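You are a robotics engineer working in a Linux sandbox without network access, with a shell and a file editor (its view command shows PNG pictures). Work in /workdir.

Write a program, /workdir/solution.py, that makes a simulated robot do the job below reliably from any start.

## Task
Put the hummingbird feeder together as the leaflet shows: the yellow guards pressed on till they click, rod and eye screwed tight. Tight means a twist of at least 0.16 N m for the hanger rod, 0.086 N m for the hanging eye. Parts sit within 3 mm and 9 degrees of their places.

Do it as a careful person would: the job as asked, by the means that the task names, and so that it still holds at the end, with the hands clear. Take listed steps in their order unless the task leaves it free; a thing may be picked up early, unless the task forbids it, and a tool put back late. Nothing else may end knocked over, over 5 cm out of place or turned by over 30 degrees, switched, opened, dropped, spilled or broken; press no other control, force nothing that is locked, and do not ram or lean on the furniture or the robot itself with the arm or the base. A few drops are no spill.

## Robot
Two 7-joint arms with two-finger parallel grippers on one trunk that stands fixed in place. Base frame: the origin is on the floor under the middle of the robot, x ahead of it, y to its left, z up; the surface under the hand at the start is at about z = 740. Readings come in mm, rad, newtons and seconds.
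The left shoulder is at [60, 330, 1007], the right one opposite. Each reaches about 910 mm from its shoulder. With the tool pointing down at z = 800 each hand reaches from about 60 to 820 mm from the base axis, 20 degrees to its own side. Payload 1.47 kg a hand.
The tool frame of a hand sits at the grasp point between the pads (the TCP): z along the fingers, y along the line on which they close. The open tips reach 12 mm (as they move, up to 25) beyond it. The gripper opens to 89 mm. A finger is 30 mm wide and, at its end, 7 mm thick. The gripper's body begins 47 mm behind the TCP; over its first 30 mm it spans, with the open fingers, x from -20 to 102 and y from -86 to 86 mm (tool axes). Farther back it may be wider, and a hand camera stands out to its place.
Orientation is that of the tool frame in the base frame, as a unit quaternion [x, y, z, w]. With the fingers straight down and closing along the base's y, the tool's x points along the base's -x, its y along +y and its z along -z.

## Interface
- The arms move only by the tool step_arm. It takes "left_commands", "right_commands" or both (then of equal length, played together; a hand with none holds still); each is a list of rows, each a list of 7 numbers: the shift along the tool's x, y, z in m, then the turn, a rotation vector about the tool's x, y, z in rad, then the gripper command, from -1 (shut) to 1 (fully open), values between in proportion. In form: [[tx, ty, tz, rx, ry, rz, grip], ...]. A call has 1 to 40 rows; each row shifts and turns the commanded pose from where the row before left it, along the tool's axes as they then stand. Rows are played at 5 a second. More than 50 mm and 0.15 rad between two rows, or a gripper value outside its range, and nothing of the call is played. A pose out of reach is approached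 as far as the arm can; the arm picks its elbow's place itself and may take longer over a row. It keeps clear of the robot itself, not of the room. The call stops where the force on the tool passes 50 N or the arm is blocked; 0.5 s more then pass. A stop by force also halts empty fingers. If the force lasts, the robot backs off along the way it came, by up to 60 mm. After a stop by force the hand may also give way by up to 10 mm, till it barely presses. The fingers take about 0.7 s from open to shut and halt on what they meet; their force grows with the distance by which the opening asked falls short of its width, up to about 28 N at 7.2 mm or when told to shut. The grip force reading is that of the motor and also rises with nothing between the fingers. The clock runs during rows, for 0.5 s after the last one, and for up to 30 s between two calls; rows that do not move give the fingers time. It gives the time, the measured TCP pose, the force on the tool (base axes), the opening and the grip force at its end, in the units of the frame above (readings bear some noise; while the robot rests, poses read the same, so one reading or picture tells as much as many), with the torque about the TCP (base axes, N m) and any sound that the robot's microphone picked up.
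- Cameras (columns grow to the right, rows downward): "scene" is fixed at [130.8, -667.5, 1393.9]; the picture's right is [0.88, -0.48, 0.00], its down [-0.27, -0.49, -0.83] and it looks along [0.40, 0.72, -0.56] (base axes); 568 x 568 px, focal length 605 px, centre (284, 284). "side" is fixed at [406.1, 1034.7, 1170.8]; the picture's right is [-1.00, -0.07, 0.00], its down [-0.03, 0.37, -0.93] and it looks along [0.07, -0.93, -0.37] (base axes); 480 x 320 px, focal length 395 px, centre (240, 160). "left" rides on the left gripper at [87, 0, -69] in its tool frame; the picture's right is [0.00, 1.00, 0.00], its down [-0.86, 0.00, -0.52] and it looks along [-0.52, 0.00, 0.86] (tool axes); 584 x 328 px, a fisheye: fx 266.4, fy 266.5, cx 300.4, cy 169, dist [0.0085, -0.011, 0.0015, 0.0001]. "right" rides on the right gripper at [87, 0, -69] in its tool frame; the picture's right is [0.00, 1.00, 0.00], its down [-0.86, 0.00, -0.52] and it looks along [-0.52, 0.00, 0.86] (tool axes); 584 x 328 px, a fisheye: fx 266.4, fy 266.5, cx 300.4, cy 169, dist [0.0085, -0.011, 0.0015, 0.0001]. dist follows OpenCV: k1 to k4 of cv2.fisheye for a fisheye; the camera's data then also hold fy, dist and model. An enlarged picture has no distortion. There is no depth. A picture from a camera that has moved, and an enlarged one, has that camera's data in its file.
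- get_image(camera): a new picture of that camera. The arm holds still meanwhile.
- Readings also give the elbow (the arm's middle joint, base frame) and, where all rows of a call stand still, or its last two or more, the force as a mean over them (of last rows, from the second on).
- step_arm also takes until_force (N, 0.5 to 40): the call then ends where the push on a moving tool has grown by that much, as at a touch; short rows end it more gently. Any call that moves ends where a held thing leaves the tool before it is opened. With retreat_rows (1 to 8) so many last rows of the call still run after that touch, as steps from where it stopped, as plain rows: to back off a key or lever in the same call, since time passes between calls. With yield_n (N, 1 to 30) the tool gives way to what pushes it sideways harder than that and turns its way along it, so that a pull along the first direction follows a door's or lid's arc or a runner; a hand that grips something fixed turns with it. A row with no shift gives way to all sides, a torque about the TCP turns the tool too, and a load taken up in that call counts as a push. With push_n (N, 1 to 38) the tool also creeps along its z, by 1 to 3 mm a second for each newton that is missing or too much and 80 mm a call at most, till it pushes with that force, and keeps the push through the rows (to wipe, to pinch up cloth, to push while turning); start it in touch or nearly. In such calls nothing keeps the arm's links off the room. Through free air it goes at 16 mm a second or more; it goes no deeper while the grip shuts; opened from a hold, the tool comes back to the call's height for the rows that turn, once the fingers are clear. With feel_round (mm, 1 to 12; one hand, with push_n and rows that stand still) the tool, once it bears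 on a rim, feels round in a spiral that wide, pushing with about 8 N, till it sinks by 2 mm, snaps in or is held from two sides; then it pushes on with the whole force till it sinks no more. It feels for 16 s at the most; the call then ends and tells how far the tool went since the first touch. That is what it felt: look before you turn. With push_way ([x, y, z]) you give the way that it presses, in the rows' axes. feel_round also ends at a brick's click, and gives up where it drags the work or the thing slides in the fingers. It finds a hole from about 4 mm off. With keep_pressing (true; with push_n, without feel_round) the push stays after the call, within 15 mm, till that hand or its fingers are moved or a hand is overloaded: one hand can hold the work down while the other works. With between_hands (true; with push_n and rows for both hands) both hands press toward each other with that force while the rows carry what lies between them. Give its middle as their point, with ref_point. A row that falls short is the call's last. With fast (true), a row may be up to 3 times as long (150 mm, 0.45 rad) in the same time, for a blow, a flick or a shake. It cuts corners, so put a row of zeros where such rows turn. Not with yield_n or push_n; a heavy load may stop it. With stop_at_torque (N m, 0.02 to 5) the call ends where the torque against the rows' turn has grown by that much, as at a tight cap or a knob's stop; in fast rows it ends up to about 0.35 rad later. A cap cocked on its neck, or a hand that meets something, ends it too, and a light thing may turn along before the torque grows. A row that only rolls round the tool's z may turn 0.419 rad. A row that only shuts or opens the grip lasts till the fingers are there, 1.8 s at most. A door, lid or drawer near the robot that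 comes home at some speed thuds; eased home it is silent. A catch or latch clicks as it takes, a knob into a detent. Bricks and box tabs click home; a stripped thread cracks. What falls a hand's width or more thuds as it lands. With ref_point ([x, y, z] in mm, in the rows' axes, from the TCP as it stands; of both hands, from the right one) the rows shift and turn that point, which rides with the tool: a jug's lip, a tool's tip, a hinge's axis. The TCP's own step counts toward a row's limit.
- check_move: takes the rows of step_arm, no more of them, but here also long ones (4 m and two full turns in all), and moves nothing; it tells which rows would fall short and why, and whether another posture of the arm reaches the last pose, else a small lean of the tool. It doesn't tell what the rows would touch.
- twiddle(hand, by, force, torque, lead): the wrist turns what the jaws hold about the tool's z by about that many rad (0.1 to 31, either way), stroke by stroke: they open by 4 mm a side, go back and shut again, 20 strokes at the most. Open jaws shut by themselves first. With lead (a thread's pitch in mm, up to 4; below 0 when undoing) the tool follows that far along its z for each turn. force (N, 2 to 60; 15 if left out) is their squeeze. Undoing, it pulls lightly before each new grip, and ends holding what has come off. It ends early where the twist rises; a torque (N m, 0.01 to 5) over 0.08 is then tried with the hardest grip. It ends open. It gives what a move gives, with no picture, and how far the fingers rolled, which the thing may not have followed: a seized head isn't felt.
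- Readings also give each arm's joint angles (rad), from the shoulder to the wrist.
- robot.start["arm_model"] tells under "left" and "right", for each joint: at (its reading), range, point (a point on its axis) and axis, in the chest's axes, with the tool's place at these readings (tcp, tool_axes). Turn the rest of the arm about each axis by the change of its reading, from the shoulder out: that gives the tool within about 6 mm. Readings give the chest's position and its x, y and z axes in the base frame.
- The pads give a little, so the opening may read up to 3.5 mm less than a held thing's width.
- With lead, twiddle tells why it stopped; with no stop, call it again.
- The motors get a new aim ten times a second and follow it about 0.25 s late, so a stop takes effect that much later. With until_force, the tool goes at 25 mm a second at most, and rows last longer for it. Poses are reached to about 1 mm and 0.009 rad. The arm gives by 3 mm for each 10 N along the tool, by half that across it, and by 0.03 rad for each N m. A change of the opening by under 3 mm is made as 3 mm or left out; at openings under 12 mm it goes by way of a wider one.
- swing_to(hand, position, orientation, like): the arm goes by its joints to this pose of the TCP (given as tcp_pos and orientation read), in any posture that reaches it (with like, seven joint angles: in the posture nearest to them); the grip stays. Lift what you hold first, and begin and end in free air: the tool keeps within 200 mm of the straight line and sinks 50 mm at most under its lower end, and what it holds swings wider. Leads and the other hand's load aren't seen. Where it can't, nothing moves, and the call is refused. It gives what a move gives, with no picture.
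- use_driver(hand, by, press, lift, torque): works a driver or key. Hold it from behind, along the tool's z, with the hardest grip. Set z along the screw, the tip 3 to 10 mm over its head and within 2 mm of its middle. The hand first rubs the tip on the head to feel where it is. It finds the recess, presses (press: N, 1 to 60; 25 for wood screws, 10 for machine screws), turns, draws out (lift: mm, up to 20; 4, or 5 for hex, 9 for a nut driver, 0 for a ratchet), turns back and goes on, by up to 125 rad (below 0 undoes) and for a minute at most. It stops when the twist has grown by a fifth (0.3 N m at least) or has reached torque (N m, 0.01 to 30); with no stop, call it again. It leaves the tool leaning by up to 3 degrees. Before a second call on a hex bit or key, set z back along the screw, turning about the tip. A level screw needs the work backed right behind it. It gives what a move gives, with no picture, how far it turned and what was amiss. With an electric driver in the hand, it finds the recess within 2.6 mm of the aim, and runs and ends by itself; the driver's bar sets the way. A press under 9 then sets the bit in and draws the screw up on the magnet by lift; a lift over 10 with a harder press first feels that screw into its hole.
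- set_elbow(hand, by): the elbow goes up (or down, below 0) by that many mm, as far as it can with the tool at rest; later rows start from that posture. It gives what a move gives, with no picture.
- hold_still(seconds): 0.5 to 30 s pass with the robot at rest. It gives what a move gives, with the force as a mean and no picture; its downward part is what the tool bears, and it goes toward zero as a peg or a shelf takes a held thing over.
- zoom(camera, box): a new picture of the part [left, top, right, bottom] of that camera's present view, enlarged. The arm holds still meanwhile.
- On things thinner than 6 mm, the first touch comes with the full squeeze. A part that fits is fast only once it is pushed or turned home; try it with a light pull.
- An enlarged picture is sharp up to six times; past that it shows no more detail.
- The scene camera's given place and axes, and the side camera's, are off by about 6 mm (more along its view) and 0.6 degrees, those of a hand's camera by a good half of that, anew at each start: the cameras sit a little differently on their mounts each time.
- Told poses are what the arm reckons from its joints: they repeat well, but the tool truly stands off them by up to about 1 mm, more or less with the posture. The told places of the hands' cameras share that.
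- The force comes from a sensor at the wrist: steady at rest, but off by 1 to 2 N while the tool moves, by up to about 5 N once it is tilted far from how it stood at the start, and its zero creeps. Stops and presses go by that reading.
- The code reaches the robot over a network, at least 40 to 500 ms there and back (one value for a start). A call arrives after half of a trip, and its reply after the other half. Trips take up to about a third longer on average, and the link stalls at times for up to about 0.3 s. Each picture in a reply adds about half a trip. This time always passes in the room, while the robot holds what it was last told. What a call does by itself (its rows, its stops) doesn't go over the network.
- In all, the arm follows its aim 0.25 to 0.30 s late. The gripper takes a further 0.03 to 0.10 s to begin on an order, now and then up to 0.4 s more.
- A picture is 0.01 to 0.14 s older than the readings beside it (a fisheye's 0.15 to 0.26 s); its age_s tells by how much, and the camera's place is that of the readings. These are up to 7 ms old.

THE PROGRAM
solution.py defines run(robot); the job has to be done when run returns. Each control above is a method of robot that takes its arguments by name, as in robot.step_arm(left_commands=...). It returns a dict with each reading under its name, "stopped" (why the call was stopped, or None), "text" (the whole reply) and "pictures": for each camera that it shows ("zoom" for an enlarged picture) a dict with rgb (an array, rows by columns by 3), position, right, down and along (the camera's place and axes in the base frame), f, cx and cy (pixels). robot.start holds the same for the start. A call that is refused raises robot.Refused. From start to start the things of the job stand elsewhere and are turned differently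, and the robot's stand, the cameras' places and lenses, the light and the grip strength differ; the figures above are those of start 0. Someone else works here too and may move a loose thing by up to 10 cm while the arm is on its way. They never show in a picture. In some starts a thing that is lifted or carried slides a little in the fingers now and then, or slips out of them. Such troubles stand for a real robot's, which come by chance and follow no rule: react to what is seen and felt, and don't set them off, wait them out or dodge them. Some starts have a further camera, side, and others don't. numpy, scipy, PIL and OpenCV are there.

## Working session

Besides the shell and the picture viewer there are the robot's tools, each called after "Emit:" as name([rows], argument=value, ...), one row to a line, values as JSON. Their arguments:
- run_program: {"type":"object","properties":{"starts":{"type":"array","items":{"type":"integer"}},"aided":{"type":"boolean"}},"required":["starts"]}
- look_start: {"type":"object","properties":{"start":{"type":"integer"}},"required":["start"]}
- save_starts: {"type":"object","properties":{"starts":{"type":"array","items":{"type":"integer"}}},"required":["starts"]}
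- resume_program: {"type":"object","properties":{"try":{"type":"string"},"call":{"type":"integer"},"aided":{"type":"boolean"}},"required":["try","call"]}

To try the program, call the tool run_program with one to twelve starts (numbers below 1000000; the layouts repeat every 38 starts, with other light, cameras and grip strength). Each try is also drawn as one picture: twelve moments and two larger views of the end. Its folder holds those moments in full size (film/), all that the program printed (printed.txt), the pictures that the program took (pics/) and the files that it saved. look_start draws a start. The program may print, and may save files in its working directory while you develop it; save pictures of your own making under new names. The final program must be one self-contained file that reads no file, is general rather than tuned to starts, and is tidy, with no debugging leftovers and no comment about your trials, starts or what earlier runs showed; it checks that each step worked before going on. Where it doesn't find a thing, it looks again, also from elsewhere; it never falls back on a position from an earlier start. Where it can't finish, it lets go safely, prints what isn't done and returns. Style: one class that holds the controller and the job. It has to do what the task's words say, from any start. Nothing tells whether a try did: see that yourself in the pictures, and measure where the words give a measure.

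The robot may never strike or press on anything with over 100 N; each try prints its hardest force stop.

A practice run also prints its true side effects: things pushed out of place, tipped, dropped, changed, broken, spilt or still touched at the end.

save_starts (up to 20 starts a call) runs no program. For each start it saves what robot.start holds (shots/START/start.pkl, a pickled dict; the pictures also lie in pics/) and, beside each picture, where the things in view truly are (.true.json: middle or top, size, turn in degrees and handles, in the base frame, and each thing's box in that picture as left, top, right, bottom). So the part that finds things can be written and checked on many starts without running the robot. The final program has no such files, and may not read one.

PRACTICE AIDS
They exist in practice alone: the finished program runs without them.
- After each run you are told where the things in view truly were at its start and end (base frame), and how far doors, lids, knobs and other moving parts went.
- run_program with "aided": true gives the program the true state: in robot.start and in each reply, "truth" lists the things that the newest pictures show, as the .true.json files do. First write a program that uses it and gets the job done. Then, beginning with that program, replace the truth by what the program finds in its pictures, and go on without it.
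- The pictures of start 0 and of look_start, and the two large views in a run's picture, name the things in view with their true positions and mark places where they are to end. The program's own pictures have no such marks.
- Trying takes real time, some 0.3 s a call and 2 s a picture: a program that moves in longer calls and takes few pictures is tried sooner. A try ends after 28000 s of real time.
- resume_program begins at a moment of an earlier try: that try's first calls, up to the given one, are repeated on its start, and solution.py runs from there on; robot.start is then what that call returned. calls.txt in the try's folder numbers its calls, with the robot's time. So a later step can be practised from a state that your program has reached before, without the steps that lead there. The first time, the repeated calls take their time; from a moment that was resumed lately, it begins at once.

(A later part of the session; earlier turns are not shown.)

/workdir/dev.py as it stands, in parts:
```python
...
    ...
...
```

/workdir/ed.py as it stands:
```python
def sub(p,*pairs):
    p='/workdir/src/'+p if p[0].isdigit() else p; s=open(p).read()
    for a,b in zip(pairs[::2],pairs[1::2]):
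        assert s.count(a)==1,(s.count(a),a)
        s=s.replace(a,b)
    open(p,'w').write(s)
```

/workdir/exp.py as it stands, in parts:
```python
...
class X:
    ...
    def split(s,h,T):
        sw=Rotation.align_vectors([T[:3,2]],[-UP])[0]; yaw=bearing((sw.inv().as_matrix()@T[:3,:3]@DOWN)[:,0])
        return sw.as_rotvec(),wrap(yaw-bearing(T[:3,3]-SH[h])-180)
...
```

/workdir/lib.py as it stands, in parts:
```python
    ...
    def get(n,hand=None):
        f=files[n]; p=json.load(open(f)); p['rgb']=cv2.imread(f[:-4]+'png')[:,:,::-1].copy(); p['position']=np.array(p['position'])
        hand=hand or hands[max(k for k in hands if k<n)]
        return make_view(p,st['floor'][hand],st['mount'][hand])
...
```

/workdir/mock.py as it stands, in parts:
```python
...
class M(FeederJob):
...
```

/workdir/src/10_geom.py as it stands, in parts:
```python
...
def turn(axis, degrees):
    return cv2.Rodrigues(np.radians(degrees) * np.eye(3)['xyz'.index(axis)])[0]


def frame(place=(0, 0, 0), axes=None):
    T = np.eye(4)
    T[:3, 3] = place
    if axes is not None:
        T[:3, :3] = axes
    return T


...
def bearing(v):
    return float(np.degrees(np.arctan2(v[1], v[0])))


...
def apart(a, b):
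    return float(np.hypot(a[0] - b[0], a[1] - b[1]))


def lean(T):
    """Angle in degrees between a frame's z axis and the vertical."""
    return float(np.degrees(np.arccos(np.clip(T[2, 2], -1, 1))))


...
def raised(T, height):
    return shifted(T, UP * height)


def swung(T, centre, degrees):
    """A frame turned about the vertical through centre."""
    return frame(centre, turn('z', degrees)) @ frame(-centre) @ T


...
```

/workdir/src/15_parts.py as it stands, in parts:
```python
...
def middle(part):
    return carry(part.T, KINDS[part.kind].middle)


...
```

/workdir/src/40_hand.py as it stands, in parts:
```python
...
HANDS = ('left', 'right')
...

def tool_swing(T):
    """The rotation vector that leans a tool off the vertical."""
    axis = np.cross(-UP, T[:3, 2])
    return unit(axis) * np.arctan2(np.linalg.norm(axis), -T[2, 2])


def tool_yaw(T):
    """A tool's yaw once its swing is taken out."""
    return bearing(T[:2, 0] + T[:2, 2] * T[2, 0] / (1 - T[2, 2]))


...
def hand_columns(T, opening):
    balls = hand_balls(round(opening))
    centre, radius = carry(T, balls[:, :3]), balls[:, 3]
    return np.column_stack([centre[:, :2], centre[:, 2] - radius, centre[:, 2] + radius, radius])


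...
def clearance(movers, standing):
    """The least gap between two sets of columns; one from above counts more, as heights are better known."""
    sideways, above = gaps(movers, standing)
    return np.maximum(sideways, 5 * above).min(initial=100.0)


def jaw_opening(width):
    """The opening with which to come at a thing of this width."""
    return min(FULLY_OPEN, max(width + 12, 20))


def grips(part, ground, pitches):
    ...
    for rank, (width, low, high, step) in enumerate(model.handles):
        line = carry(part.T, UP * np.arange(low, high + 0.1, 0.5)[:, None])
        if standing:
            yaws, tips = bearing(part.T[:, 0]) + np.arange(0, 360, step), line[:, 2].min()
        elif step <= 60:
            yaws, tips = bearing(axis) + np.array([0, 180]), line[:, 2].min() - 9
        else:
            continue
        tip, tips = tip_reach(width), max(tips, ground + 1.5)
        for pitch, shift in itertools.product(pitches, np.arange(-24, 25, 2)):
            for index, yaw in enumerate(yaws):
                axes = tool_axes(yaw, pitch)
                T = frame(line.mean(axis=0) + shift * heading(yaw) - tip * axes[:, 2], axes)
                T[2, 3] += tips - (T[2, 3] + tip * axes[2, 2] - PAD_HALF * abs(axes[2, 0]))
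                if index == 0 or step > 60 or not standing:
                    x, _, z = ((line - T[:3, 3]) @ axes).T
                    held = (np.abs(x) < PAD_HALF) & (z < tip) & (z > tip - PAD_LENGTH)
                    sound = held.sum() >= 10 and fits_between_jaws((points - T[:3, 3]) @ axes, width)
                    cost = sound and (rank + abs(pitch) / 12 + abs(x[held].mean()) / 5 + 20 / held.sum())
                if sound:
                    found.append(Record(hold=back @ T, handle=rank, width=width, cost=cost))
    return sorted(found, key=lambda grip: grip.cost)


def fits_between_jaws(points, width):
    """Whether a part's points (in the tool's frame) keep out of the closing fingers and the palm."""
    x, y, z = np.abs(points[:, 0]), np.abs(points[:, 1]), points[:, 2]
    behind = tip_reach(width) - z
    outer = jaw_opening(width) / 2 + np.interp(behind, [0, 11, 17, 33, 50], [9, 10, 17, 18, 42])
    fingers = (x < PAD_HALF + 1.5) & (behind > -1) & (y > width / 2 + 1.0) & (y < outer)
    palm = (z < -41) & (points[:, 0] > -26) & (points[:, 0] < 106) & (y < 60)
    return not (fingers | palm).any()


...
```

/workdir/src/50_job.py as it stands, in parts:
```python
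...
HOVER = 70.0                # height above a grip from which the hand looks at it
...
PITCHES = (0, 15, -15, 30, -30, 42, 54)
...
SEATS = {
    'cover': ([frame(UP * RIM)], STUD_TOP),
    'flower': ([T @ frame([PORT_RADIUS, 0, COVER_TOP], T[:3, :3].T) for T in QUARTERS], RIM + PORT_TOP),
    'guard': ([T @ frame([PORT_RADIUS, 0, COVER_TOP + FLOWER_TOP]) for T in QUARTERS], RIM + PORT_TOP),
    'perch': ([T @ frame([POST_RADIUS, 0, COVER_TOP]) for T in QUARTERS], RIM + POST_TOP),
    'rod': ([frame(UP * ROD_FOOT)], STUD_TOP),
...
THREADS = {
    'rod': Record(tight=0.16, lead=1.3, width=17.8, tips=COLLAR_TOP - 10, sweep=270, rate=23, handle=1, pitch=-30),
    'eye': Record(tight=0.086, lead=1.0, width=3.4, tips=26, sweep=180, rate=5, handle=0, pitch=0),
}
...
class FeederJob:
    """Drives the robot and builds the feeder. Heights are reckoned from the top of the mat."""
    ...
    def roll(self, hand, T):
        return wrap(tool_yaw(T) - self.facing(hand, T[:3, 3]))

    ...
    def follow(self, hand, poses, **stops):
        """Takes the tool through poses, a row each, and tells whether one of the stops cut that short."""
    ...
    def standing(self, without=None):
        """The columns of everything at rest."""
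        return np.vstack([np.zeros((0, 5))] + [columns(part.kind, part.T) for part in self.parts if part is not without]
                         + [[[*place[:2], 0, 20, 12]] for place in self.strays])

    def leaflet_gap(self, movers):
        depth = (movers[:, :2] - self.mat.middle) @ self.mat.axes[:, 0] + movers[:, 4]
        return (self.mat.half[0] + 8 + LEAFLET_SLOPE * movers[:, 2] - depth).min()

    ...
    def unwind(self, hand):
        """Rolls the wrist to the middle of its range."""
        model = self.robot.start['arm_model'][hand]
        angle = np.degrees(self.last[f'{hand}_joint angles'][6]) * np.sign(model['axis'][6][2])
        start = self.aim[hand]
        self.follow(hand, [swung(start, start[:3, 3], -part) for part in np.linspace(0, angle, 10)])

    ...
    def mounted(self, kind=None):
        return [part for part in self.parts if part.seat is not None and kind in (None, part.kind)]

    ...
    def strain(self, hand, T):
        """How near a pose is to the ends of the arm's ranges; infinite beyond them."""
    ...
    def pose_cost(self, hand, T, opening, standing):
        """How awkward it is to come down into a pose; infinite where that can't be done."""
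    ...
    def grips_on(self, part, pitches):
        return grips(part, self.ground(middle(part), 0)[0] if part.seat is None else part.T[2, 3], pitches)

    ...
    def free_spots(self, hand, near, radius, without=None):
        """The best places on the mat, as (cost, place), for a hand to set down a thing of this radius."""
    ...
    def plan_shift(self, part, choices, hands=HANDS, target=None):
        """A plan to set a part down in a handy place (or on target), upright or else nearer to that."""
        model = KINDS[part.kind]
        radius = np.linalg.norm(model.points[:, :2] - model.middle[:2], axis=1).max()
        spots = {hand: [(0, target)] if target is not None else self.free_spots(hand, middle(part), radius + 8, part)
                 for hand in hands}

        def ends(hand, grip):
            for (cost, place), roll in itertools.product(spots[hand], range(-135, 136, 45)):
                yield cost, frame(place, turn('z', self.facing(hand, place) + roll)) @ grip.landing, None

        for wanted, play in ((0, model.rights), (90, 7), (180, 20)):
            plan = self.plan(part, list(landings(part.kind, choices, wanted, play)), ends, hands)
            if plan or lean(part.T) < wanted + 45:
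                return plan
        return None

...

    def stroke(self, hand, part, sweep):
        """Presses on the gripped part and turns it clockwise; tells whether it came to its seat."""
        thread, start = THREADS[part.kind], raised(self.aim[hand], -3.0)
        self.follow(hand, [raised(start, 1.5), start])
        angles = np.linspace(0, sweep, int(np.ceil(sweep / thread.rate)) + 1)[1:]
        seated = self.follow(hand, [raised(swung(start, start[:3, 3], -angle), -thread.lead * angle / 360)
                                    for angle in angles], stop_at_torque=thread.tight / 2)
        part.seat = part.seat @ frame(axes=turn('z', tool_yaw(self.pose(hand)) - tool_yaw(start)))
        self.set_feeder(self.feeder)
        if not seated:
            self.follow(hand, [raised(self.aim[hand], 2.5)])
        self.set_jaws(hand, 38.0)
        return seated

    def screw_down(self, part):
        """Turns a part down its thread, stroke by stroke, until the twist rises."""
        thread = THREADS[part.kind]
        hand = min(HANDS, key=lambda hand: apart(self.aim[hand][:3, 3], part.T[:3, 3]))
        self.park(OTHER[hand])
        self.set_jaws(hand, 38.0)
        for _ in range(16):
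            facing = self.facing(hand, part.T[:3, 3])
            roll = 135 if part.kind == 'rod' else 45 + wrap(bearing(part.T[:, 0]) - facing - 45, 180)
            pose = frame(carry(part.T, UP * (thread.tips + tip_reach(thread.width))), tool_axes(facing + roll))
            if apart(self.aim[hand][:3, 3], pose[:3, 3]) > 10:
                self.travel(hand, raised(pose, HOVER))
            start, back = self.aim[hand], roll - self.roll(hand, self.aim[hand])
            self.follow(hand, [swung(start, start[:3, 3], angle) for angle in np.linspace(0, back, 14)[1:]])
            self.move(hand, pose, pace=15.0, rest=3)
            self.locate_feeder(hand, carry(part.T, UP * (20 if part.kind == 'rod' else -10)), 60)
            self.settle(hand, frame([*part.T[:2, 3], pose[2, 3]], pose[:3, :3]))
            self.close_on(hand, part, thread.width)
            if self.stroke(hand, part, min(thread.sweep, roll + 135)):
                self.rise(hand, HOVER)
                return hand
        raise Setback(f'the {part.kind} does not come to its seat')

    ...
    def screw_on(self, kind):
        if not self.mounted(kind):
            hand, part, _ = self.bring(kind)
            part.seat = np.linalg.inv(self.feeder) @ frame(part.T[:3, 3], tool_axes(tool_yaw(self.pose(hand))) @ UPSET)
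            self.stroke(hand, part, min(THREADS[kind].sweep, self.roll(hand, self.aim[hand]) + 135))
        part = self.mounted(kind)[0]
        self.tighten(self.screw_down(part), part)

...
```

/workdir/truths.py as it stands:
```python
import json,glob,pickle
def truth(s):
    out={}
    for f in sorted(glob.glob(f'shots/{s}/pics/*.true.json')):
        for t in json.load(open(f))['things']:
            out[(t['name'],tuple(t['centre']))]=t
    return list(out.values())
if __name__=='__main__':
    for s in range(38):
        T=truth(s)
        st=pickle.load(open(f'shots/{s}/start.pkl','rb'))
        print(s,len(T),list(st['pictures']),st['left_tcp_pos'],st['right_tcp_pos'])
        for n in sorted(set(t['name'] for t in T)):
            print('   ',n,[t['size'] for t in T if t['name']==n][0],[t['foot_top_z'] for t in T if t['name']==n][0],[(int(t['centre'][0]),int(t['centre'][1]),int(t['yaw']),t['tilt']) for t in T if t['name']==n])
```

```bash
cd /workdir && cat mock.py dev.py mk.sh build.py lib.py ed.py
```

```text
# kinematic dry run of the planner on the true layouts
from lib import *
from truths import truth
import sys,time,traceback
np.set_printoptions(precision=1,suppress=True,linewidth=200)
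N={'feeder basin':'basin','feeder cover':'cover','port flower':'flower','bee guard':'guard','feeder perch':'perch','hanger rod':'rod','ant moat':'moat'}
class R:
    class Refused(Exception): pass
def matrect(s):
    st=pickle.load(open(f'shots/{s}/start.pkl','rb')); P=[]
    for h,p in st['pictures'].items():
        if h=='side': continue
        v=make_view(p,746,np.eye(4)); c=mat_colour(v)
        if c is None: continue
        m=cv2.morphologyEx((colour_masks(v,c)['mat']&(sight(v,all_pixels(v))[...,2]<-.4)).astype(np.uint8),cv2.MORPH_OPEN,np.ones((5,5)))
        _,l,t,_=cv2.connectedComponentsWithStats(m); P.append(on_level(v,all_pixels(v)[l==1+t[1:,4].argmax()],0)[:,:2])
    lo,hi=np.percentile(P[-1] if len(P)<2 else np.vstack(P),[.3,99.7],axis=0); return lo,hi
class M(FeederJob):
    def follow(s,h,poses,**k):
        for T in poses:
            d=np.linalg.inv(s.aim[h])@T; r=Rotation.from_matrix(d[:3,:3]).as_rotvec()
            assert np.linalg.norm(d[:3,3])<=50 and np.linalg.norm(r)<=(.15 if np.hypot(*r[:2])>1e-4 else .419),(d,r)
            s.aim[h]=T
            w=T[:3,3]-247*T[:3,2]-s.shoulder[h]; a=w@T[:3,2]; s.maxs=max(s.maxs,np.hypot(a,np.linalg.norm(w-a*T[:3,2])-76))
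            if s.mat is not None: s.minl=min(s.minl,s.leaflet_gap(s.bulk(h,T)))
        s.t+=len(poses)*.2+.7; s.n+=1; L=s.last=dict(s.last); L[h+'_tcp_pos']=T[:3,3]+[0,0,746]; L[h+'_orientation']=Rotation.from_matrix(T[:3,:3]).as_quat()
        if s.opening[h]: L[h+'_gripper_width']=s.opening[h]
        if s.turning: L[h+'_moment']=np.array(L[h+'_moment'])+[0,0,.02]
        if 'stop_at_torque' in k: s.k+=1; return s.k%9==0
        return False
    def close_on(s,h,p,w): s.set_jaws(h,0.); s.last[h+'_gripper_width']=w
    def press(s,h,f,until=None): s.heard='snap'; s.last[h+'_gripper_width']=0; s.t+=8
    def look_round(s): pass
    def touch_mat(s,h): pass
    def calibrate(s,h): pass
    def scan(s,h): pass
    def zoom(s,h,p,r):
        c=s.pose(h)@s.lens[h]; u=project(s.wide[h],p,c)
        if not in_picture(s.wide[h],u,10): s.note.append('OUT OF VIEW %s'%u)
        s.pics+=1; return None
    def locate(s,v,p,span): return p.T
    def locate_feeder(s,h,p,r,**k): s.zoom(h,p,r)
    def locate_load(s,h): s.pics+=1
    def tighten(s,h,p): s.turning=1; FeederJob.tighten(s,h,p); s.turning=0
    def release(s,h,w):
        if s.held[h]: s.rel=s.carried(h)
        FeederJob.release(s,h,w)
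    def examine(s,h,kinds,place):
        s.zoom(h,place,1); T=s.rel
        if lean(T)<40: T=frame([*T[:2,3],0],turn('z',bearing(T[:,0])))
        p=Record(kind=kinds[0],T=T,seat=None,level=True); s.parts.append(p); return p
    def set_down(s,p):
        T=p.part.T@p.grip.hold; s.note.append('%s(%.0f>%.0f c%.0f)'%(p.part.kind,np.degrees(np.arcsin(T[2,0])),np.degrees(np.arcsin(p.end[2,0])),p.cost)); return FeederJob.set_down(s,p)
    def recover(s): s.note.append('RECOVER'); s.let_go()
for s in map(int,sys.argv[1:]) if sys.argv[1:] else range(38):
    r=R(); r.start=pickle.load(open(f'shots/{s}/start.pkl','rb')); j=M(r); j.t=j.n=j.k=j.pics=j.turning=j.maxs=0; j.minl=99; j.note=[]; t0=time.time()
    lo,hi=matrect(s); hi[0]=min(hi[0],lo[0]+440); j.mat=Record(middle=(lo+hi)/2,half=(hi-lo)/2,axes=np.eye(2))
    for t in truth(s):
        k=N[t['name']]; A=turn('z',t['yaw']+(30 if k=='flower' else 0))@(LYING if t['tilt']>60 else turn('x',t['tilt']))
        j.parts.append(Record(kind=k,T=resting(k,A,np.array(t['centre']),-6 if t['tilt'] else 0),seat=None,level=not t['tilt'] or t['tilt']>60))
    rng=np.random.default_rng(s)
    while 1:
        p=np.array([*rng.uniform(lo+30,hi-30),0]); T=resting('eye',turn('z',rng.uniform(0,360))@LYING,p,0)
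        if gaps(columns('eye',T),j.standing())[0].min()>20 and p[1]<200: break
    j.parts.append(Record(kind='eye',T=T,seat=None,level=True))
    out=[]; print=lambda x:out.append(x)
    try: j.run()
    except Exception: out.append(traceback.format_exc()[-700:])
    del print
    print(s,'mat',lo.round(),hi.round(),'site',j.site[:2].round() if j.site is not None else None,'t%.0f n%d p%d cpu%.0f reach%.0f leaf%.0f'%(j.t,j.n,j.pics,time.time()-t0,j.maxs,j.minl),' '.join(j.note),[o for o in out if 'put together' not in o][:3] or '',flush=True)
# ======== development harness (not part of the final program)
import time, pickle, os, re, traceback, builtins
np.set_printoptions(precision=2, suppress=True, linewidth=220)
_LOG = open('log.txt', 'w'); _S = Record(n=0, depth=0, truth=None, job=None, fits=0, cpu=0)
def log(*a): builtins.print(' ' * _S.depth, *a, file=_LOG, flush=True)
def print(*a): log('PRINT', *a); builtins.print('[%d]' % _S.n, *a)
_NAMES = dict(basin='feeder basin', cover='feeder cover', flower='port flower', guard='bee guard', perch='feeder perch', rod='hanger rod', moat='ant moat')
class _Robot:
    def __init__(s, r): s._r = r; s.start = r.start; s.Refused = r.Refused
    def __getattr__(s, name):
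        def call(**k):
            _S.n += 1
            try: L = getattr(s._r, name)(**k)
            except s.Refused as e: log(_S.n, 'REFUSED', name, e); raise
            if L.get('truth'): _S.truth = L['truth']
            if name == 'step_arm':
                h = 'left' if 'left_commands' in k else 'right'; rows = k.pop(h + '_commands'); J = _S.job
                extra = ' '.join(x for x in L['text'].split('\n') if not x.startswith(('left_', 'right_', 'chest', 'time', 'left joints', 'right joints')))
                P = np.array(L[h + '_tcp_pos']) - UP * J.floor[h]
                log(_S.n, h[0].upper(), 't%.0f' % L['time_s'], 'n%d' % len(rows), k or '', P.round(1), 'e', (P - J.aim[h][:3, 3]).round(1), 'y%.0f' % tool_yaw(J.aim[h]), 'q%.0f' % np.degrees(L[h + '_joint angles'][6]), 'F', np.round(L.get(h + '_mean force', L[h + '_contact_force']), 1), 'Mz', L[h + '_moment'][2], 'w', L[h + '_gripper_width'], re.sub(r'; the commanded.*', '', extra)[:260])
            return L
        return call
def _truth_near(P):
    T = [t for t in _S.truth or [] if apart(t['centre'], P) < 30]
    return ' | '.join('%s %s y%s t%s z%s' % (t['name'].split()[1], t['centre'][:2], t['yaw'], t['tilt'], np.array(t['foot_top_z']) - 746) for t in sorted(T, key=lambda t: apart(t['centre'], P))[:3])
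def _draw(view, solids, T, name):
    im = view.rgb[:, :, ::-1].copy(); back = np.linalg.inv(T)
    p, t = visible_edges(solids, carry(back, view.T[:3, 3]), 1.5, placed(view.screens, back))
    for u in project(view, carry(T, p)):
        if np.all(np.abs(u) < 5000): cv2.circle(im, (int(u[0] * 16), int(u[1] * 16)), 16, (0, 255, 255), -1, cv2.LINE_AA, 4)
    cv2.imwrite('f%04d_%s.jpg' % (_S.n, name), im, [1, 80])
_refine, _identify = refine, identify
def refine(view, solids, frames, span, spread, *a):
    T, share = _refine(view, solids, frames, span, spread, *a)
    if not _S.fits:
        T0 = frames[len(frames) // 2]; name = next((k for k in KINDS if KINDS[k].solids is solids), 'feeder')
        log(_S.n, 'fit', name, T[:3, 3], 'd', T[:3, 3] - T0[:3, 3], 'yaw %.1f (%+.1f) lean %.1f share %.2f' % (bearing(T[:, 0]), wrap(bearing(T[:, 0]) - bearing(T0[:, 0])), lean(T), share), _truth_near(T[:3, 3])); _draw(view, solids, T, name)
    return T, share
def identify(view, masks, kinds, ray, ground, level):
    _S.fits = 1; kind, T, q = _identify(view, masks, kinds, ray, ground, level); _S.fits = 0
    if kind: log(_S.n, 'identify', kinds, level, '->', kind, T[:3, 3], 'yaw %.0f lean %.0f q %.2f' % (bearing(T[:, 0]), lean(T), q), _truth_near(T[:3, 3])); _draw(view, KINDS[kind].solids, T, 'id_' + kind)
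    else: log(_S.n, 'identify', kinds, 'nothing', view.T[:3, 3] - ray * view.T[2, 3] / ray[2]); cv2.imwrite('f%04d_none.jpg' % _S.n, view.rgb[:, :, ::-1])
    return kind, T, q
def _short(a):
    if isinstance(a, Record):
        if hasattr(a, 'grip'): T = a.part.T @ a.grip.hold; return 'plan(%s %s cost %.1f yaw %.0f pitch %.0f h%d -> %s yaw %.0f pitch %.0f)' % (a.hand, a.part.kind, a.cost, tool_yaw(T), np.degrees(np.arcsin(T[2, 0])), a.grip.handle, a.end[:3, 3].round(), tool_yaw(a.end), np.degrees(np.arcsin(a.end[2, 0])))
        if hasattr(a, 'T'): return '%s@%s' % (a.kind, a.T[:3, 3].round())
    return a if isinstance(a, (str, int, float)) else '.'
def _trace(name):
    f = getattr(FeederJob, name)
    def g(self, *a, **k):
        log('>', name, *map(_short, a)); _S.depth += 1
        try: return f(self, *a, **k)
        finally: _S.depth -= 1
    setattr(FeederJob, name, g)
for _n in 'survey scan touch_mat calibrate pick set_down shift make_room put_on check_seat click screw_down hold_feeder tighten inspect recover let_go'.split(): _trace(_n)
_persist, _steps = FeederJob.persist, FeederJob.steps
def _checkpoint(self, step, *a):
    _S.step += 1
    log('==== step', _S.step, step.__name__, a, 'call', _S.n, 'cpu %.0f' % time.process_time(), 'real %.0f' % (time.time() - _S.t0))
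    pickle.dump((_S.n, {k: v for k, v in vars(self).items() if k not in ('robot', 'last')}), open('state%02d.pkl' % _S.step, 'wb'))
    if _S.step > globals().get('STOP', 99): raise KeyboardInterrupt
    _persist(self, step, *a)
    if step.__name__ == 'g': log('   mount', [(m[:3, 3], np.degrees(Rotation.from_matrix(m[:3, :3]).as_rotvec())) for m in self.mount.values()], self.floor)
    if step.__name__ == 'look_round': log('   mat', self.mat.middle - self.mat.half, self.mat.middle + self.mat.half, bearing(self.mat.axes[:, 0]), 'missing', self.missing(), 'strays', self.strays)
FeederJob.persist = _checkpoint
def run(robot):
    _S.t0 = time.time(); _S.step = 0; r = _Robot(robot)
    try:
        if globals().get('RESUME'):
            job = _S.job = FeederJob.__new__(FeederJob); _S.n, state = pickle.load(open('/workdir/runs/%s/state%02d.pkl' % RESUME, 'rb'))
            vars(job).update(state); job.robot = r; job.last = robot.start if 'left_tcp_pos' in robot.start else robot.hold_still(seconds=.5)
            _S.step = RESUME[1] - 1; job.unwind = lambda hand: None; job.steps = lambda: list(_steps(job))[RESUME[1] - 1:]
        else: job = _S.job = FeederJob(r)
        if 'hook' in globals(): hook(job)
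        job.run()
    except KeyboardInterrupt: pass
    except Exception: log(traceback.format_exc()); builtins.print(traceback.format_exc()[-600:])
    log('==== end call', _S.n, 'cpu %.0f' % time.process_time(), 'real %.0f' % (time.time() - _S.t0))
#!/bin/bash
# usage: mk.sh 'python statements'
cd /workdir; echo "$1" > /tmp/opt.py; python3 build.py dev.py /tmp/opt.py; python3 -m py_compile solution.py && echo built
import glob,sys
src='\n\n'.join(open(f).read().rstrip('\n')+'\n' for f in sorted(glob.glob('/workdir/src/*.py')))
for f in sys.argv[1:]: src+='\n\n'+open(f).read()
open('/workdir/solution.py','w').write(src)
import glob,pickle
for f in sorted(glob.glob('/workdir/src/*.py')): exec(compile(open(f).read(),f,'exec'))
def draw(view,solids,T,gap=.8,col=(0,255,255),im=None,scale=1):
    if im is None: im=cv2.resize(view.rgb[:,:,::-1].copy(),None,fx=scale,fy=scale,interpolation=cv2.INTER_CUBIC)
    back=np.linalg.inv(T)
    p,t=visible_edges(solids,carry(back,view.T[:3,3]),gap,placed(view.screens,back))
    for u in project(view,carry(T,p)):
        u=(u+.5)*scale-.5
        if np.all(np.abs(u)<5000): cv2.circle(im,(int(round(u[0]*16)),int(round(u[1]*16))),14,col,-1,cv2.LINE_AA,4)
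    return im
from mont import mont
import json,os,re
def run_views(run):
    """call number -> loader of the view (with final mounts), for a run folder"""
    d='/workdir/runs/'+run; st=pickle.load(open(sorted(glob.glob(d+'/state*.pkl'))[-1],'rb'))[1]
    calls=[int(l.split()[0]) for l in open(d+'/calls.txt') if l.split()[-1] in('zoom','get_image')]
    files=sorted((f for f in glob.glob(d+'/pics/*.json') if not os.path.basename(f).startswith('000') and '.true' not in f),key=lambda f:int(os.path.basename(f).split('_')[0]))
    hands={};h=None
    for l in open(d+'/log.txt'):
        m=re.match(r' *(\d+) ([LR]) t',l)
        if m: hands[int(m[1])]='left' if m[2]=='L' else 'right'
    files=dict(zip(calls[::-1],files[::-1]))
    def get(n,hand=None):
        f=files[n]; p=json.load(open(f)); p['rgb']=cv2.imread(f[:-4]+'png')[:,:,::-1].copy(); p['position']=np.array(p['position'])
        hand=hand or hands[max(k for k in hands if k<n)]
        return make_view(p,st['floor'][hand],st['mount'][hand])
    return get
def sub(p,*pairs):
    p='/workdir/src/'+p if p[0].isdigit() else p; s=open(p).read()
    for a,b in zip(pairs[::2],pairs[1::2]):
        assert s.count(a)==1,(s.count(a),a)
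        s=s.replace(a,b)
    open(p,'w').write(s)
```

```bash
cd /workdir && python3 - <<'E'
from ed import sub
sub('40_hand.py', '''def tool_swing(T):''', '''def rolled(T, degrees):
    """A tool's pose turned about its own z axis; anticlockwise from above where it points down."""
    return T @ frame(axes=turn('z', -degrees))


def tool_swing(T):''')
sub('50_job.py',
 "self.follow(hand, [swung(start, start[:3, 3], -part) for part in np.linspace(0, angle, 10)])",
 "self.follow(hand, [rolled(start, -part) for part in np.linspace(0, angle, 10)])",
 "self.follow(hand, [swung(start, start[:3, 3], angle) for angle in np.linspace(0, back, 14)[1:]])",
 "self.follow(hand, [rolled(start, angle) for angle in np.linspace(0, back, 15)[1:]])",
 '''    def stroke(self, hand, part, sweep):
        """Presses on the gripped part and turns it clockwise; tells whether it came to its seat."""
        thread, start = THREADS[part.kind], raised(self.aim[hand], -3.0)
        self.follow(hand, [raised(start, 1.5), start])
        angles = np.linspace(0, sweep, int(np.ceil(sweep / thread.rate)) + 1)[1:]
        seated = self.follow(hand, [raised(swung(start, start[:3, 3], -angle), -thread.lead * angle / 360)
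''', '''    def stroke(self, hand, part, sweep, rate, centre):
        """Presses on the gripped part and turns it clockwise; tells whether it came to its seat."""
        thread, start = THREADS[part.kind], raised(self.aim[hand], -3.0)
        self.follow(hand, [raised(start, 1.5), start])
        angles = np.linspace(0, sweep, int(np.ceil(sweep / rate)) + 1)[1:]
        seated = self.follow(hand, [raised(swung(start, centre, -angle), -thread.lead * angle / 360)
''',
 "if self.stroke(hand, part, min(thread.sweep, roll + 135)):",
 "if self.stroke(hand, part, min(thread.sweep, roll + 135), thread.rate, self.aim[hand][:3, 3]):",
 "self.stroke(hand, part, min(THREADS[kind].sweep, self.roll(hand, self.aim[hand]) + 135))",
 "self.stroke(hand, part, min(THREADS[kind].sweep, self.roll(hand, self.aim[hand]) + 135), 8, part.T[:3, 3])")
E
nproc; time python3 mock.py 0 1 23
```

```text
2
The feeder is put together.
0 mat [ 402. -371.] [828. 512.] site [552.  -1.] t921 n458 p114 cpu14 reach660 leaf9 flower(0>0 c5) basin(0>0 c2) flower(15>15 c11) guard(15>15 c8) guard(15>15 c8) eye(-15>57 c21) 
Setback: the perch cannot be taken to its seat.
Setback: the perch cannot be taken to its seat.
Setback: the perch cannot be taken to its seat.
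Setback: the perch cannot be taken to its seat.
Setback: the perch cannot be taken to its seat.
Setback: the perch cannot be taken to its seat.
Setback: the perch cannot be taken to its seat.
Not done: perch 4, the rod, the moat, the eye, the last check.
1 mat [ 396. -406.] [833. 467.] site [476. 104.] t896 n548 p140 cpu36 reach603 leaf18 moat(0>0 c6) basin(0>0 c2) flower(30>30 c13) guard(-15>-15 c7) guard(54>-15 c15) perch(0>0 c4) perch(0>0 c4) perch(0>0 c4) perch(0>0 c4) perch(0>0 c4) RECOVER perch(0>0 c4) perch(0>0 c5) perch(0>0 c4) perch(0>0 c4) perch(0>0 c4) RECOVER perch(0>0 c5) perch(0>0 c5) perch(0>0 c5) perch(0>0 c5) perch(0>0 c6) RECOVER perch(0>0 c6) perch(0>0 c5) perch(0>0 c6) perch(0>0 c5) perch(0>0 c5) RECOVER perch(0>0 c5) perch(0>0 c5) perch(0>0 c5) perch(0>0 c4) perch(0>0 c4) RECOVER perch(0>0 c5) perch(0>0 c6) perch(0>0 c4) perch(0>0 c5) perch(0>0 c4) RECOVER perch(0>0 c6) perch(0>0 c5) perch(0>0 c5) perch(0>0 c5) perch(0>0 c5) 
Setback: the flower cannot be taken to its seat.
Setback: the flower cannot be reached.
Setback: the flower cannot be reached.
Setback: the flower cannot be reached.
Setback: the flower cannot be reached.
Setback: the flower cannot be reached.
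Setback: the flower cannot be reached.
Setback: the flower cannot be reached.
Setback: the flower cannot be reached.
Setback: the flower cannot be reached.
Not done: flower 3, flower 4, guard 1, guard 2, guard 3, guard 4, perch 1, perch 2, perch 3, perch 4, the rod, the moat, the eye, the last check.
23 mat [ 450. -422.] [871. 462.] site [530. -42.] t261 n157 p35 cpu16 reach618 leaf5 perch(0>0 c5) guard(0>0 c5) guard(0>0 c5) basin(15>15 c5) guard(0>0 c6) flower(0>0 c6) flower(0>0 c6) flower(0>0 c6) flower(0>0 c6) RECOVER RECOVER RECOVER flower(42>42 c17) RECOVER RECOVER RECOVER RECOVER RECOVER RECOVER 
real	1m6.371s
user	1m6.022s
sys	0m0.212s
```

```bash
cd /workdir && grep -n "def rolled" -A3 src/40_hand.py && cat > /tmp/dbg.py <<'E'
import re
src=open('/workdir/mock.py').read()
head,tail=src.split('for s in map(int')
exec(head)
import builtins
class Stop(Exception): pass
def plan_mount(s,part):
    p=FeederJob.plan_mount(s,part)
    if p is None and part.level and lean(part.T)<2:
        builtins.print('no plan',part.kind,part.T[:3,3],bearing(part.T[:,0]))
        st=s.standing(part)
        taken=[o.seat[:3,3] for o in s.mounted(part.kind)]
        seats=[q for q in SEATS[part.kind][0] if all(apart(q[:3,3],t)>1 for t in taken)]
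        step = {'cover': 90, 'flower': 60, 'perch': 360}.get(part.kind, 30)
        for h in HANDS:
            ch=[g for g in s.grips_on(part,[0]) if g.handle==0]
            a=[s.pose_cost(h,part.T@g.hold,jaw_opening(g.width),st) for g in ch]
            builtins.print(' ',h,'pick ok',sum(np.isfinite(a)),len(a))
            for q in seats:
                E=[s.feeder@q@frame(axes=turn('z',an))@g.hold for g in ch for an in range(0,360,step)]
                builtins.print('    seat',(s.feeder@q)[:3,3],'strain ok',sum(np.isfinite(max(s.strain(h,e),s.strain(h,raised(e,HOVER)))) for e in E),'best gap',max(clearance(hand_columns(e,jaw_opening(ch[0].width)),st) for e in E),'ok',sum(np.isfinite(s.pose_cost(h,e,jaw_opening(ch[0].width),st)) for e in E),len(E))
        s.cnt=getattr(s,'cnt',0)+1
        if s.cnt>3: raise Stop
    return p
M.plan_mount=plan_mount
exec('for s in map(int'+tail)
E
PYTHONPATH=. python3 /tmp/dbg.py 1 23 2>&1 | cut -c1-250
```

```text
15:def rolled(T, degrees):
16-    """A tool's pose turned about its own z axis; anticlockwise from above where it points down."""
17-    return T @ frame(axes=turn('z', -degrees))
18-
Traceback (most recent call last):
  File "/tmp/dbg.py", line 4, in <module>
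    exec(head)
    ~~~~^^^^^^
  File "<string>", line 2, in <module>
  File "/workdir/lib.py", line 2, in <module>
    for f in sorted(glob.glob('/workdir/src/*.py')): exec(compile(open(f).read(),f,'exec'))
                                                     ~~~~^^^^^^^^^^^^^^^^^^^^^^^^^^^^^^^^^^
  File "/workdir/src/00_head.py", line 6, in <module>
    import cv2
ModuleNotFoundError: No module named 'cv2'
```

```bash
cd /workdir && echo $PYTHONPATH; cp /tmp/dbg.py dbg.py; python3 dbg.py 1 23 2>&1 | cut -c1-250
```

```text
no plan flower [ 803. -192.    0.] -112.0
  left pick ok 0 90
    seat [509.1 137.6  39.7] strain ok 450 best gap 13.63363426881186 ok 180 540
    seat [442.7 137.6  39.7] strain ok 450 best gap 10.021282911362862 ok 234 540
    seat [509.1  71.2  39.7] strain ok 450 best gap 10.02128291136286 ok 234 540
  right pick ok 0 90
    seat [509.1 137.6  39.7] strain ok 450 best gap 13.63363426881186 ok 90 540
    seat [442.7 137.6  39.7] strain ok 450 best gap 10.021282911362862 ok 312 540
    seat [509.1  71.2  39.7] strain ok 450 best gap 10.02128291136286 ok 312 540
no plan guard [ 530.  -308.     0.1] -156.0
  left pick ok 0 360
    seat [509.1 137.6  49.7] strain ok 3600 best gap 10.637281168304451 ok 2592 4320
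    seat [442.7 137.6  49.7] strain ok 3600 best gap 10.637281168304463 ok 2556 4320
  right pick ok 0 360
    seat [509.1 137.6  49.7] strain ok 3600 best gap 10.637281168304451 ok 2424 4320
    seat [442.7 137.6  49.7] strain ok 3600 best gap 10.637281168304463 ok 2460 4320
no plan perch [465.3 434.    0. ] -158.0
  left pick ok 14 28
    seat [531.1  49.3  39.7] strain ok 14 best gap 9.15294643796589 ok 7 28
  right pick ok 0 28
    seat [531.1  49.3  39.7] strain ok 28 best gap 9.15294643796589 ok 14 28
no plan perch [499.1 375.8   0. ] -174.05992260538747
  left pick ok 14 28
    seat [531.1  49.3  39.7] strain ok 14 best gap 9.152946437965667 ok 7 28
  right pick ok 0 28
    seat [531.1  49.3  39.7] strain ok 28 best gap 9.152946437965667 ok 14 28
1 mat [ 396. -406.] [833. 467.] site [476. 104.] t431 n216 p72 cpu21 reach603 leaf18 moat(0>0 c6) basin(0>0 c2) flower(30>30 c13) guard(-15>-15 c7) guard(54>-15 c15) perch(0>0 c4) ['Traceback (most recent call last):\n  File "<string>", line 13, in <
Setback: the flower cannot be taken to its seat.
Setback: the flower cannot be reached.
Setback: the flower cannot be reached.
no plan flower [ 853. -291.    0.] -79.0
  left pick ok 0 90
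    seat [562.9  -9.   39.7] strain ok 450 best gap 13.63363426881179 ok 180 540
    seat [496.4  -9.   39.7] strain ok 450 best gap 10.021282911362738 ok 234 540
    seat [562.9 -75.5  39.7] strain ok 450 best gap 10.021282911362741 ok 234 540
  right pick ok 0 90
    seat [562.9  -9.   39.7] strain ok 450 best gap 13.63363426881179 ok 90 540
    seat [496.4  -9.   39.7] strain ok 450 best gap 10.021282911362738 ok 312 540
    seat [562.9 -75.5  39.7] strain ok 450 best gap 10.021282911362741 ok 312 540
Setback: the flower cannot be reached.
Setback: the flower cannot be reached.
Setback: the flower cannot be reached.
Setback: the flower cannot be reached.
Setback: the flower cannot be reached.
Setback: the flower cannot be reached.
Setback: the flower cannot be reached.
Not done: flower 3, flower 4, guard 1, guard 2, guard 3, guard 4, perch 1, perch 2, perch 3, perch 4, the rod, the moat, the eye, the last check.
23 mat [ 450. -422.] [871. 462.] site [530. -42.] t261 n157 p35 cpu15 reach618 leaf5 perch(0>0 c5) guard(0>0 c5) guard(0>0 c5) basin(15>15 c5) guard(0>0 c6) flower(0>0 c6) flower(0>0 c6) flower(0>0 c6) flower(0>0 c6) RECOVER RECOVER RECOVER flower(42
```

```bash
cd /workdir && python3 - <<'E'
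from truths import truth
for t in truth(23): print(t['name'],t['centre'],t['yaw'],t['tilt'],t['size'] if 'size' in t else '')
E
cat > dbg.py <<'E'
src=open('/workdir/mock.py').read()
head,tail=src.split('for s in map(int')
exec(head)
import builtins
class Stop(Exception): pass
def make_room(s,part):
    builtins.print('make room',part.kind,part.T[:3,3],bearing(part.T[:,0]),lean(part.T))
    st=s.standing(part); best={}
    for g in s.grips_on(part,PITCHES):
        T=part.T@g.hold
        for h in HANDS:
            sn=max(s.strain(h,T),s.strain(h,raised(T,HOVER)))
            if sn<np.inf:
                m=hand_columns(T,jaw_opening(g.width)); k=(h,round(tool_yaw(T)),round(np.degrees(np.arcsin(T[2,0]))))
                v=(round(min(clearance(m,st),s.leaflet_gap(m)+4),1),round(clearance(m,st),1),round(s.leaflet_gap(m)+4,1),round(m[:,2].min(),1),round(g.cost,1))
                best[k]=max(best.get(k,(-999,)),v)
    for k,v in best.items(): builtins.print(k,[float(x) for x in v])
    raise Stop
M.make_room=make_room
exec('for s in map(int'+tail)
E
python3 dbg.py 23 2>&1 | cut -c1-250
```

```text
feeder basin [705.0, 30.0, 780.0] -90.0 0 [164.0, 164.0, 68.0]
feeder cover [735.0, 342.0, 758.0] -7.0 0 [184.0, 184.0, 24.0]
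port flower [853.0, -291.0, 751.0] -109.0 0 [35.0, 35.0, 10.0]
feeder perch [547.0, 479.0, 752.0] 10.0 10 [42.0, 44.0, 15.0]
port flower [760.0, -419.0, 749.0] 95.0 14 [35.0, 35.0, 10.0]
feeder perch [637.0, 175.0, 753.0] -106.0 0 [42.0, 44.0, 15.0]
port flower [667.0, -347.0, 751.0] 100.0 0 [35.0, 35.0, 10.0]
feeder perch [476.0, 98.0, 753.0] 4.0 0 [42.0, 44.0, 15.0]
port flower [844.0, 6.0, 751.0] 108.0 0 [35.0, 35.0, 10.0]
feeder perch [467.0, 37.0, 753.0] 88.0 0 [42.0, 44.0, 15.0]
ant moat [639.0, -262.0, 758.0] -72.0 0 [50.0, 50.0, 24.0]
bee guard [577.0, -367.0, 753.0] -118.0 0 [17.0, 17.0, 14.0]
bee guard [748.0, -355.0, 753.0] 177.0 0 [17.0, 17.0, 14.0]
bee guard [550.0, 20.0, 753.0] 94.0 0 [17.0, 17.0, 14.0]
bee guard [535.0, -77.0, 753.0] -175.0 0 [17.0, 17.0, 14.0]
hanger rod [580.0, -260.0, 810.0] 0.0 0 [24.0, 24.0, 129.0]
make room flower [ 759.1 -419.7   -2.3] 125.00000000000001 14.000000000000027
23 mat [ 450. -422.] [871. 462.] site [530. -42.] t107 n57 p13 cpu9 reach610 leaf56 perch(0>0 c5) guard(0>0 c5) guard(0>0 c5) basin(15>15 c5) ['Traceback (most recent call last):\n  File "<string>", line 13, in <module>\n  File "/workdir/src/50_job.p
```

```bash
cd /workdir && ls shots/23/pics runs | head -60
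```

```text
runs:
003_start0
004_start0
005_start0
006_start0
007_start0
008_start0
009_start39
009_start43
009_start44
009_start47
009_start58
009_start61
009_start63
009_start66
009_start67
009_start72
009_start73
009_start75
010_start0
011_start0
012_start0
013_start0
014_start0

shots/23/pics:
000_left.json
000_left.png
000_left.true.json
000_right.json
000_right.png
000_right.true.json
000_scene.json
000_scene.png
000_scene.true.json
000_side.json
000_side.png
000_side.true.json
```

```bash
cd /workdir && python3 - <<'E'
from ed import sub
sub('40_hand.py','held.sum() >= 10','held.sum() >= 7','(y > width / 2 + 1.0)','(y > width / 2 + 1.8)','ground + 1.5)','ground + 1.0)')
sub('50_job.py','''        spots = {hand: [(0, target)] if target is not None else self.free_spots(hand, middle(part), radius + 8, part)
                 for hand in hands}

        def ends(hand, grip):
            for (cost, place), roll in itertools.product(spots[hand], range(-135, 136, 45)):
''','''        near = middle(part) if self.feeder is None else self.site
        spots = {hand: [(0, target)] if target is not None else self.free_spots(hand, near, radius + 8, part)
                 for hand in hands}
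        rolls = range(-135, 136, 90 if part.kind == 'perch' else 45)     # a perch can then be gripped either way

        def ends(hand, grip):
            for (cost, place), roll in itertools.product(spots[hand], rolls):
''')
E
(python3 mock.py $(seq 0 2 37) > /tmp/m0.txt 2>&1 & python3 mock.py $(seq 1 2 37) > /tmp/m1.txt 2>&1; wait); cat /tmp/m0.txt /tmp/m1.txt | grep -v "put together" | cut -c1-420
```

```text
0 mat [ 402. -371.] [828. 512.] site [552.  -1.] t927 n458 p114 cpu14 reach662 leaf9 flower(0>0 c5) basin(0>0 c2) flower(15>15 c10) guard(15>15 c8) guard(15>15 c8) eye(-15>57 c20) 
2 mat [ 440. -480.] [880. 390.] site [520.   0.] t946 n460 p114 cpu12 reach615 leaf27 flower(0>0 c7) perch(0>0 c7) basin(15>15 c5) flower(15>15 c10) guard(30>30 c12) eye(54>-18 c16) 
4 mat [ 332. -495.] [769. 380.] site [542. -15.] t880 n432 p108 cpu11 reach614 leaf13 basin(0>0 c2) guard(15>15 c8) eye(54>-18 c16) 
6 mat [ 348. -356.] [773. 526.] site [478. -56.] t922 n450 p112 cpu12 reach624 leaf10 flower(0>0 c7) basin(0>0 c3) guard(15>15 c9) perch(-0>-0 c6) eye(-15>57 c19) 
8 mat [ 346. -412.] [782. 469.] site [526.  28.] t908 n441 p110 cpu12 reach632 leaf13 flower(0>0 c5) basin(0>0 c2) guard(-15>-15 c9) eye(-15>57 c18) 
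10 mat [ 350. -456.] [775. 412.] site [540.   4.] t901 n440 p110 cpu9 reach632 leaf7 perch(0>0 c5) basin(0>0 c2) eye(-0>0 c5) eye(-30>42 c17) 
12 mat [ 338. -481.] [763. 399.] site [568.   9.] t926 n444 p110 cpu9 reach622 leaf5 perch(0>0 c7) basin(0>0 c2) flower(15>15 c11) eye(-30>42 c16) 
14 mat [ 351. -503.] [773. 359.] site [541.   7.] t898 n434 p108 cpu9 reach618 leaf-0 perch(0>0 c5) basin(0>0 c2) eye(54>-18 c16) 
16 mat [ 392. -429.] [828. 438.] site [552.   1.] t904 n442 p110 cpu11 reach613 leaf10 eye(-30>42 c16) basin(0>0 c2) flower(15>15 c10) guard(30>30 c11) 
18 mat [ 296. -458.] [720. 407.] site [546.   2.] t903 n434 p108 cpu9 reach610 leaf9 perch(0>0 c5) basin(0>0 c2) eye(54>-18 c16) 
20 mat [ 347. -513.] [781. 368.] site [550. -11.] t861 n420 p106 cpu5 reach628 leaf20 flower(0>-12 c8) eye(-30>42 c16) 
22 mat [ 349. -350.] [786. 520.] site [479. 100.] t940 n446 p110 cpu9 reach633 leaf3 perch(0>0 c7) basin(0>0 c2) flower(15>15 c11) eye(42>-30 c17) 
24 mat [ 341. -551.] [773. 325.] site [551. -31.] t867 n421 p106 cpu8 reach606 leaf14 basin(0>0 c2) eye(54>-18 c16) 
26 mat [ 395. -495.] [821. 372.] site [545.  -5.] t975 n479 p118 cpu20 reach634 leaf4 perch(0>0 c7) basin(0>0 c2) flower(15>15 c10) guard(30>30 c12) guard(15>15 c8) perch(15>0 c9) moat(-15>-15 c9) eye(-30>42 c16) 
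28 mat [ 399. -506.] [825. 363.] site [489. -86.] t931 n456 p114 cpu16 reach633 leaf4 basin(0>0 c2) guard(-15>-15 c10) perch(0>0 c4) moat(15>27 c7) eye(0>0 c5) eye(-30>42 c16) 
30 mat [ 395. -507.] [822. 375.] site [545.   3.] t917 n450 p112 cpu13 reach633 leaf4 flower(0>0 c7) perch(0>0 c7) basin(0>0 c2) guard(15>15 c10) eye(54>-18 c16) 
Setback: the flower cannot be reached.
Setback: the flower cannot be reached.
Setback: the flower cannot be reached.
Setback: the flower cannot be reached.
Setback: the flower cannot be reached.
Setback: the flower cannot be reached.
Setback: the flower cannot be reached.
Not done: flower 2, flower 3, flower 4, guard 1, guard 2, guard 3, guard 4, perch 1, perch 2, perch 3, perch 4, the rod, the moat, the eye, the last check.
32 mat [  349. -1470.] [789. 470.] site [429.  20.] t147 n81 p18 cpu19 reach604 leaf-16 guard(0>0 c4) basin(15>15 c4) guard(0>0 c5) moat(0>0 c5) RECOVER RECOVER RECOVER RECOVER RECOVER RECOVER 
34 mat [ 392. -533.] [813. 334.] site [472. -73.] t904 n446 p112 cpu11 reach633 leaf2 basin(0>0 c2) flower(-15>-15 c12) perch(30>30 c13) perch(-0>-0 c6) eye(-15>57 c18) 
36 mat [ 389. -424.] [822. 459.] site [529.   6.] t956 n470 p116 cpu19 reach604 leaf4 perch(0>0 c5) moat(0>0 c6) basin(0>0 c2) flower(30>30 c13) guard(-15>-15 c9) perch(0>0 c6) eye(54>-18 c16) 
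1 mat [ 396. -406.] [833. 467.] site [476. 104.] t970 n468 p116 cpu17 reach630 leaf18 moat(0>0 c6) basin(0>0 c2) flower(30>30 c13) guard(-15>-15 c8) guard(54>-15 c15) perch(0>0 c4) eye(54>-18 c16) 
3 mat [ 392. -528.] [818. 342.] site [522.  32.] t927 n452 p112 cpu10 reach619 leaf25 perch(0>0 c6) perch(0>0 c7) basin(0>0 c2) flower(15>15 c9) eye(54>-18 c16) 
5 mat [ 404. -557.] [828. 310.] site [504.  53.] t917 n442 p110 cpu12 reach626 leaf9 basin(15>15 c5) guard(54>-15 c15) moat(15>15 c8) eye(54>-18 c16) 
7 mat [ 287. -432.] [711. 441.] site [477. -42.] t887 n425 p106 cpu8 reach580 leaf-0 basin(0>0 c2) eye(54>-18 c16) 
9 mat [ 299. -506.] [728. 363.] site [539.  -6.] t883 n432 p108 cpu9 reach594 leaf10 basin(0>0 c2) perch(0>0 c6) eye(54>-18 c16) 
11 mat [ 447. -505.] [874. 361.] site [527.  65.] t937 n451 p112 cpu12 reach637 leaf14 perch(0>0 c6) guard(0>0 c6) eye(54>-18 c16) basin(15>15 c6) flower(30>30 c14) 
13 mat [ 450. -504.] [878. 370.] site [540.  -4.] t983 n491 p120 cpu23 reach631 leaf37 perch(0>0 c5) moat(0>0 c4) guard(0>0 c6) guard(0>0 c6) guard(0>0 c6) basin(0>0 c3) flower(30>30 c13) perch(15>15 c10) eye(-30>42 c16) 
15 mat [ 346. -413.] [778. 471.] site [536.   7.] t904 n441 p110 cpu12 reach629 leaf2 perch(0>0 c5) basin(0>0 c2) guard(15>15 c8) eye(-15>57 c20) 
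17 mat [ 351. -510.] [777. 360.] site [541.  -0.] t894 n432 p108 cpu13 reach599 leaf21 moat(0>0 c5) basin(0>0 c2) eye(54>-18 c16) 
19 mat [ 392. -517.] [832. 350.] site [552. -17.] t912 n451 p112 cpu14 reach599 leaf22 flower(0>0 c5) basin(0>0 c2) guard(15>15 c8) guard(15>15 c8) eye(54>-18 c16) 
21 mat [ 348. -455.] [777. 407.] site [538.  -5.] t935 n455 p112 cpu12 reach614 leaf5 basin(0>0 c2) flower(15>15 c10) guard(-15>-15 c9) eye(-0>-0 c5) eye(-15>57 c17) 
23 mat [ 450. -422.] [871. 462.] site [530. -42.] t996 n492 p120 cpu19 reach647 leaf4 perch(0>0 c5) guard(0>0 c6) guard(0>0 c5) basin(15>15 c5) flower(-0>9 c10) flower(30>30 c15) flower(42>42 c17) perch(0>0 c6) eye(42>-30 c17) 
25 mat [ 293. -497.] [718. 375.] site [543.  -7.] t902 n431 p108 cpu10 reach606 leaf2 basin(0>0 c2) perch(0>0 c6) eye(54>-18 c16) 
Setback: the eye cannot be reached.
Setback: the eye cannot be reached.
Setback: the eye cannot be reached.
Setback: the eye cannot be reached.
Setback: the eye cannot be reached.
Setback: the eye cannot be reached.
Setback: the eye cannot be reached.
Not done: the eye, the last check.
27 mat [ 392. -368.] [817. 508.] site [552.   2.] t633 n322 p88 cpu16 reach663 leaf9 basin(0>0 c2) guard(15>15 c10) guard(15>15 c8) RECOVER RECOVER RECOVER RECOVER RECOVER RECOVER 
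29 mat [ 309. -454.] [735. 425.] site [529.  26.] t892 n434 p108 cpu10 reach604 leaf16 basin(0>0 c2) flower(0>12 c8) eye(-15>57 c19) 
31 mat [ 297. -525.] [724. 347.] site [567.  -5.] t897 n430 p108 cpu10 reach624 leaf4 basin(0>0 c2) flower(-15>-15 c15) eye(54>-18 c16) 
33 mat [ 405. -552.] [839. 323.] site [545.  -2.] t913 n444 p110 cpu13 reach633 leaf7 perch(0>0 c7) eye(54>-18 c17) basin(0>0 c3) guard(-15>-15 c8) 
35 mat [ 348. -457.] [760. 409.] site [533. -10.] t935 n459 p114 cpu8 reach610 leaf-4 flower(54>54 c19) flower(54>54 c18) perch(-15>-15 c8) perch(-0>-0 c6) eye(15>15 c8) eye(-15>57 c17) 
37 mat [ 397. -355.] [825. 517.] site [537.   5.] t940 n467 p116 cpu14 reach646 leaf7 flower(0>0 c6) basin(0>0 c2) flower(15>15 c11) guard(15>15 c9) perch(-0>-0 c6) eye(0>-0 c6) eye(54>-18 c16) 
```

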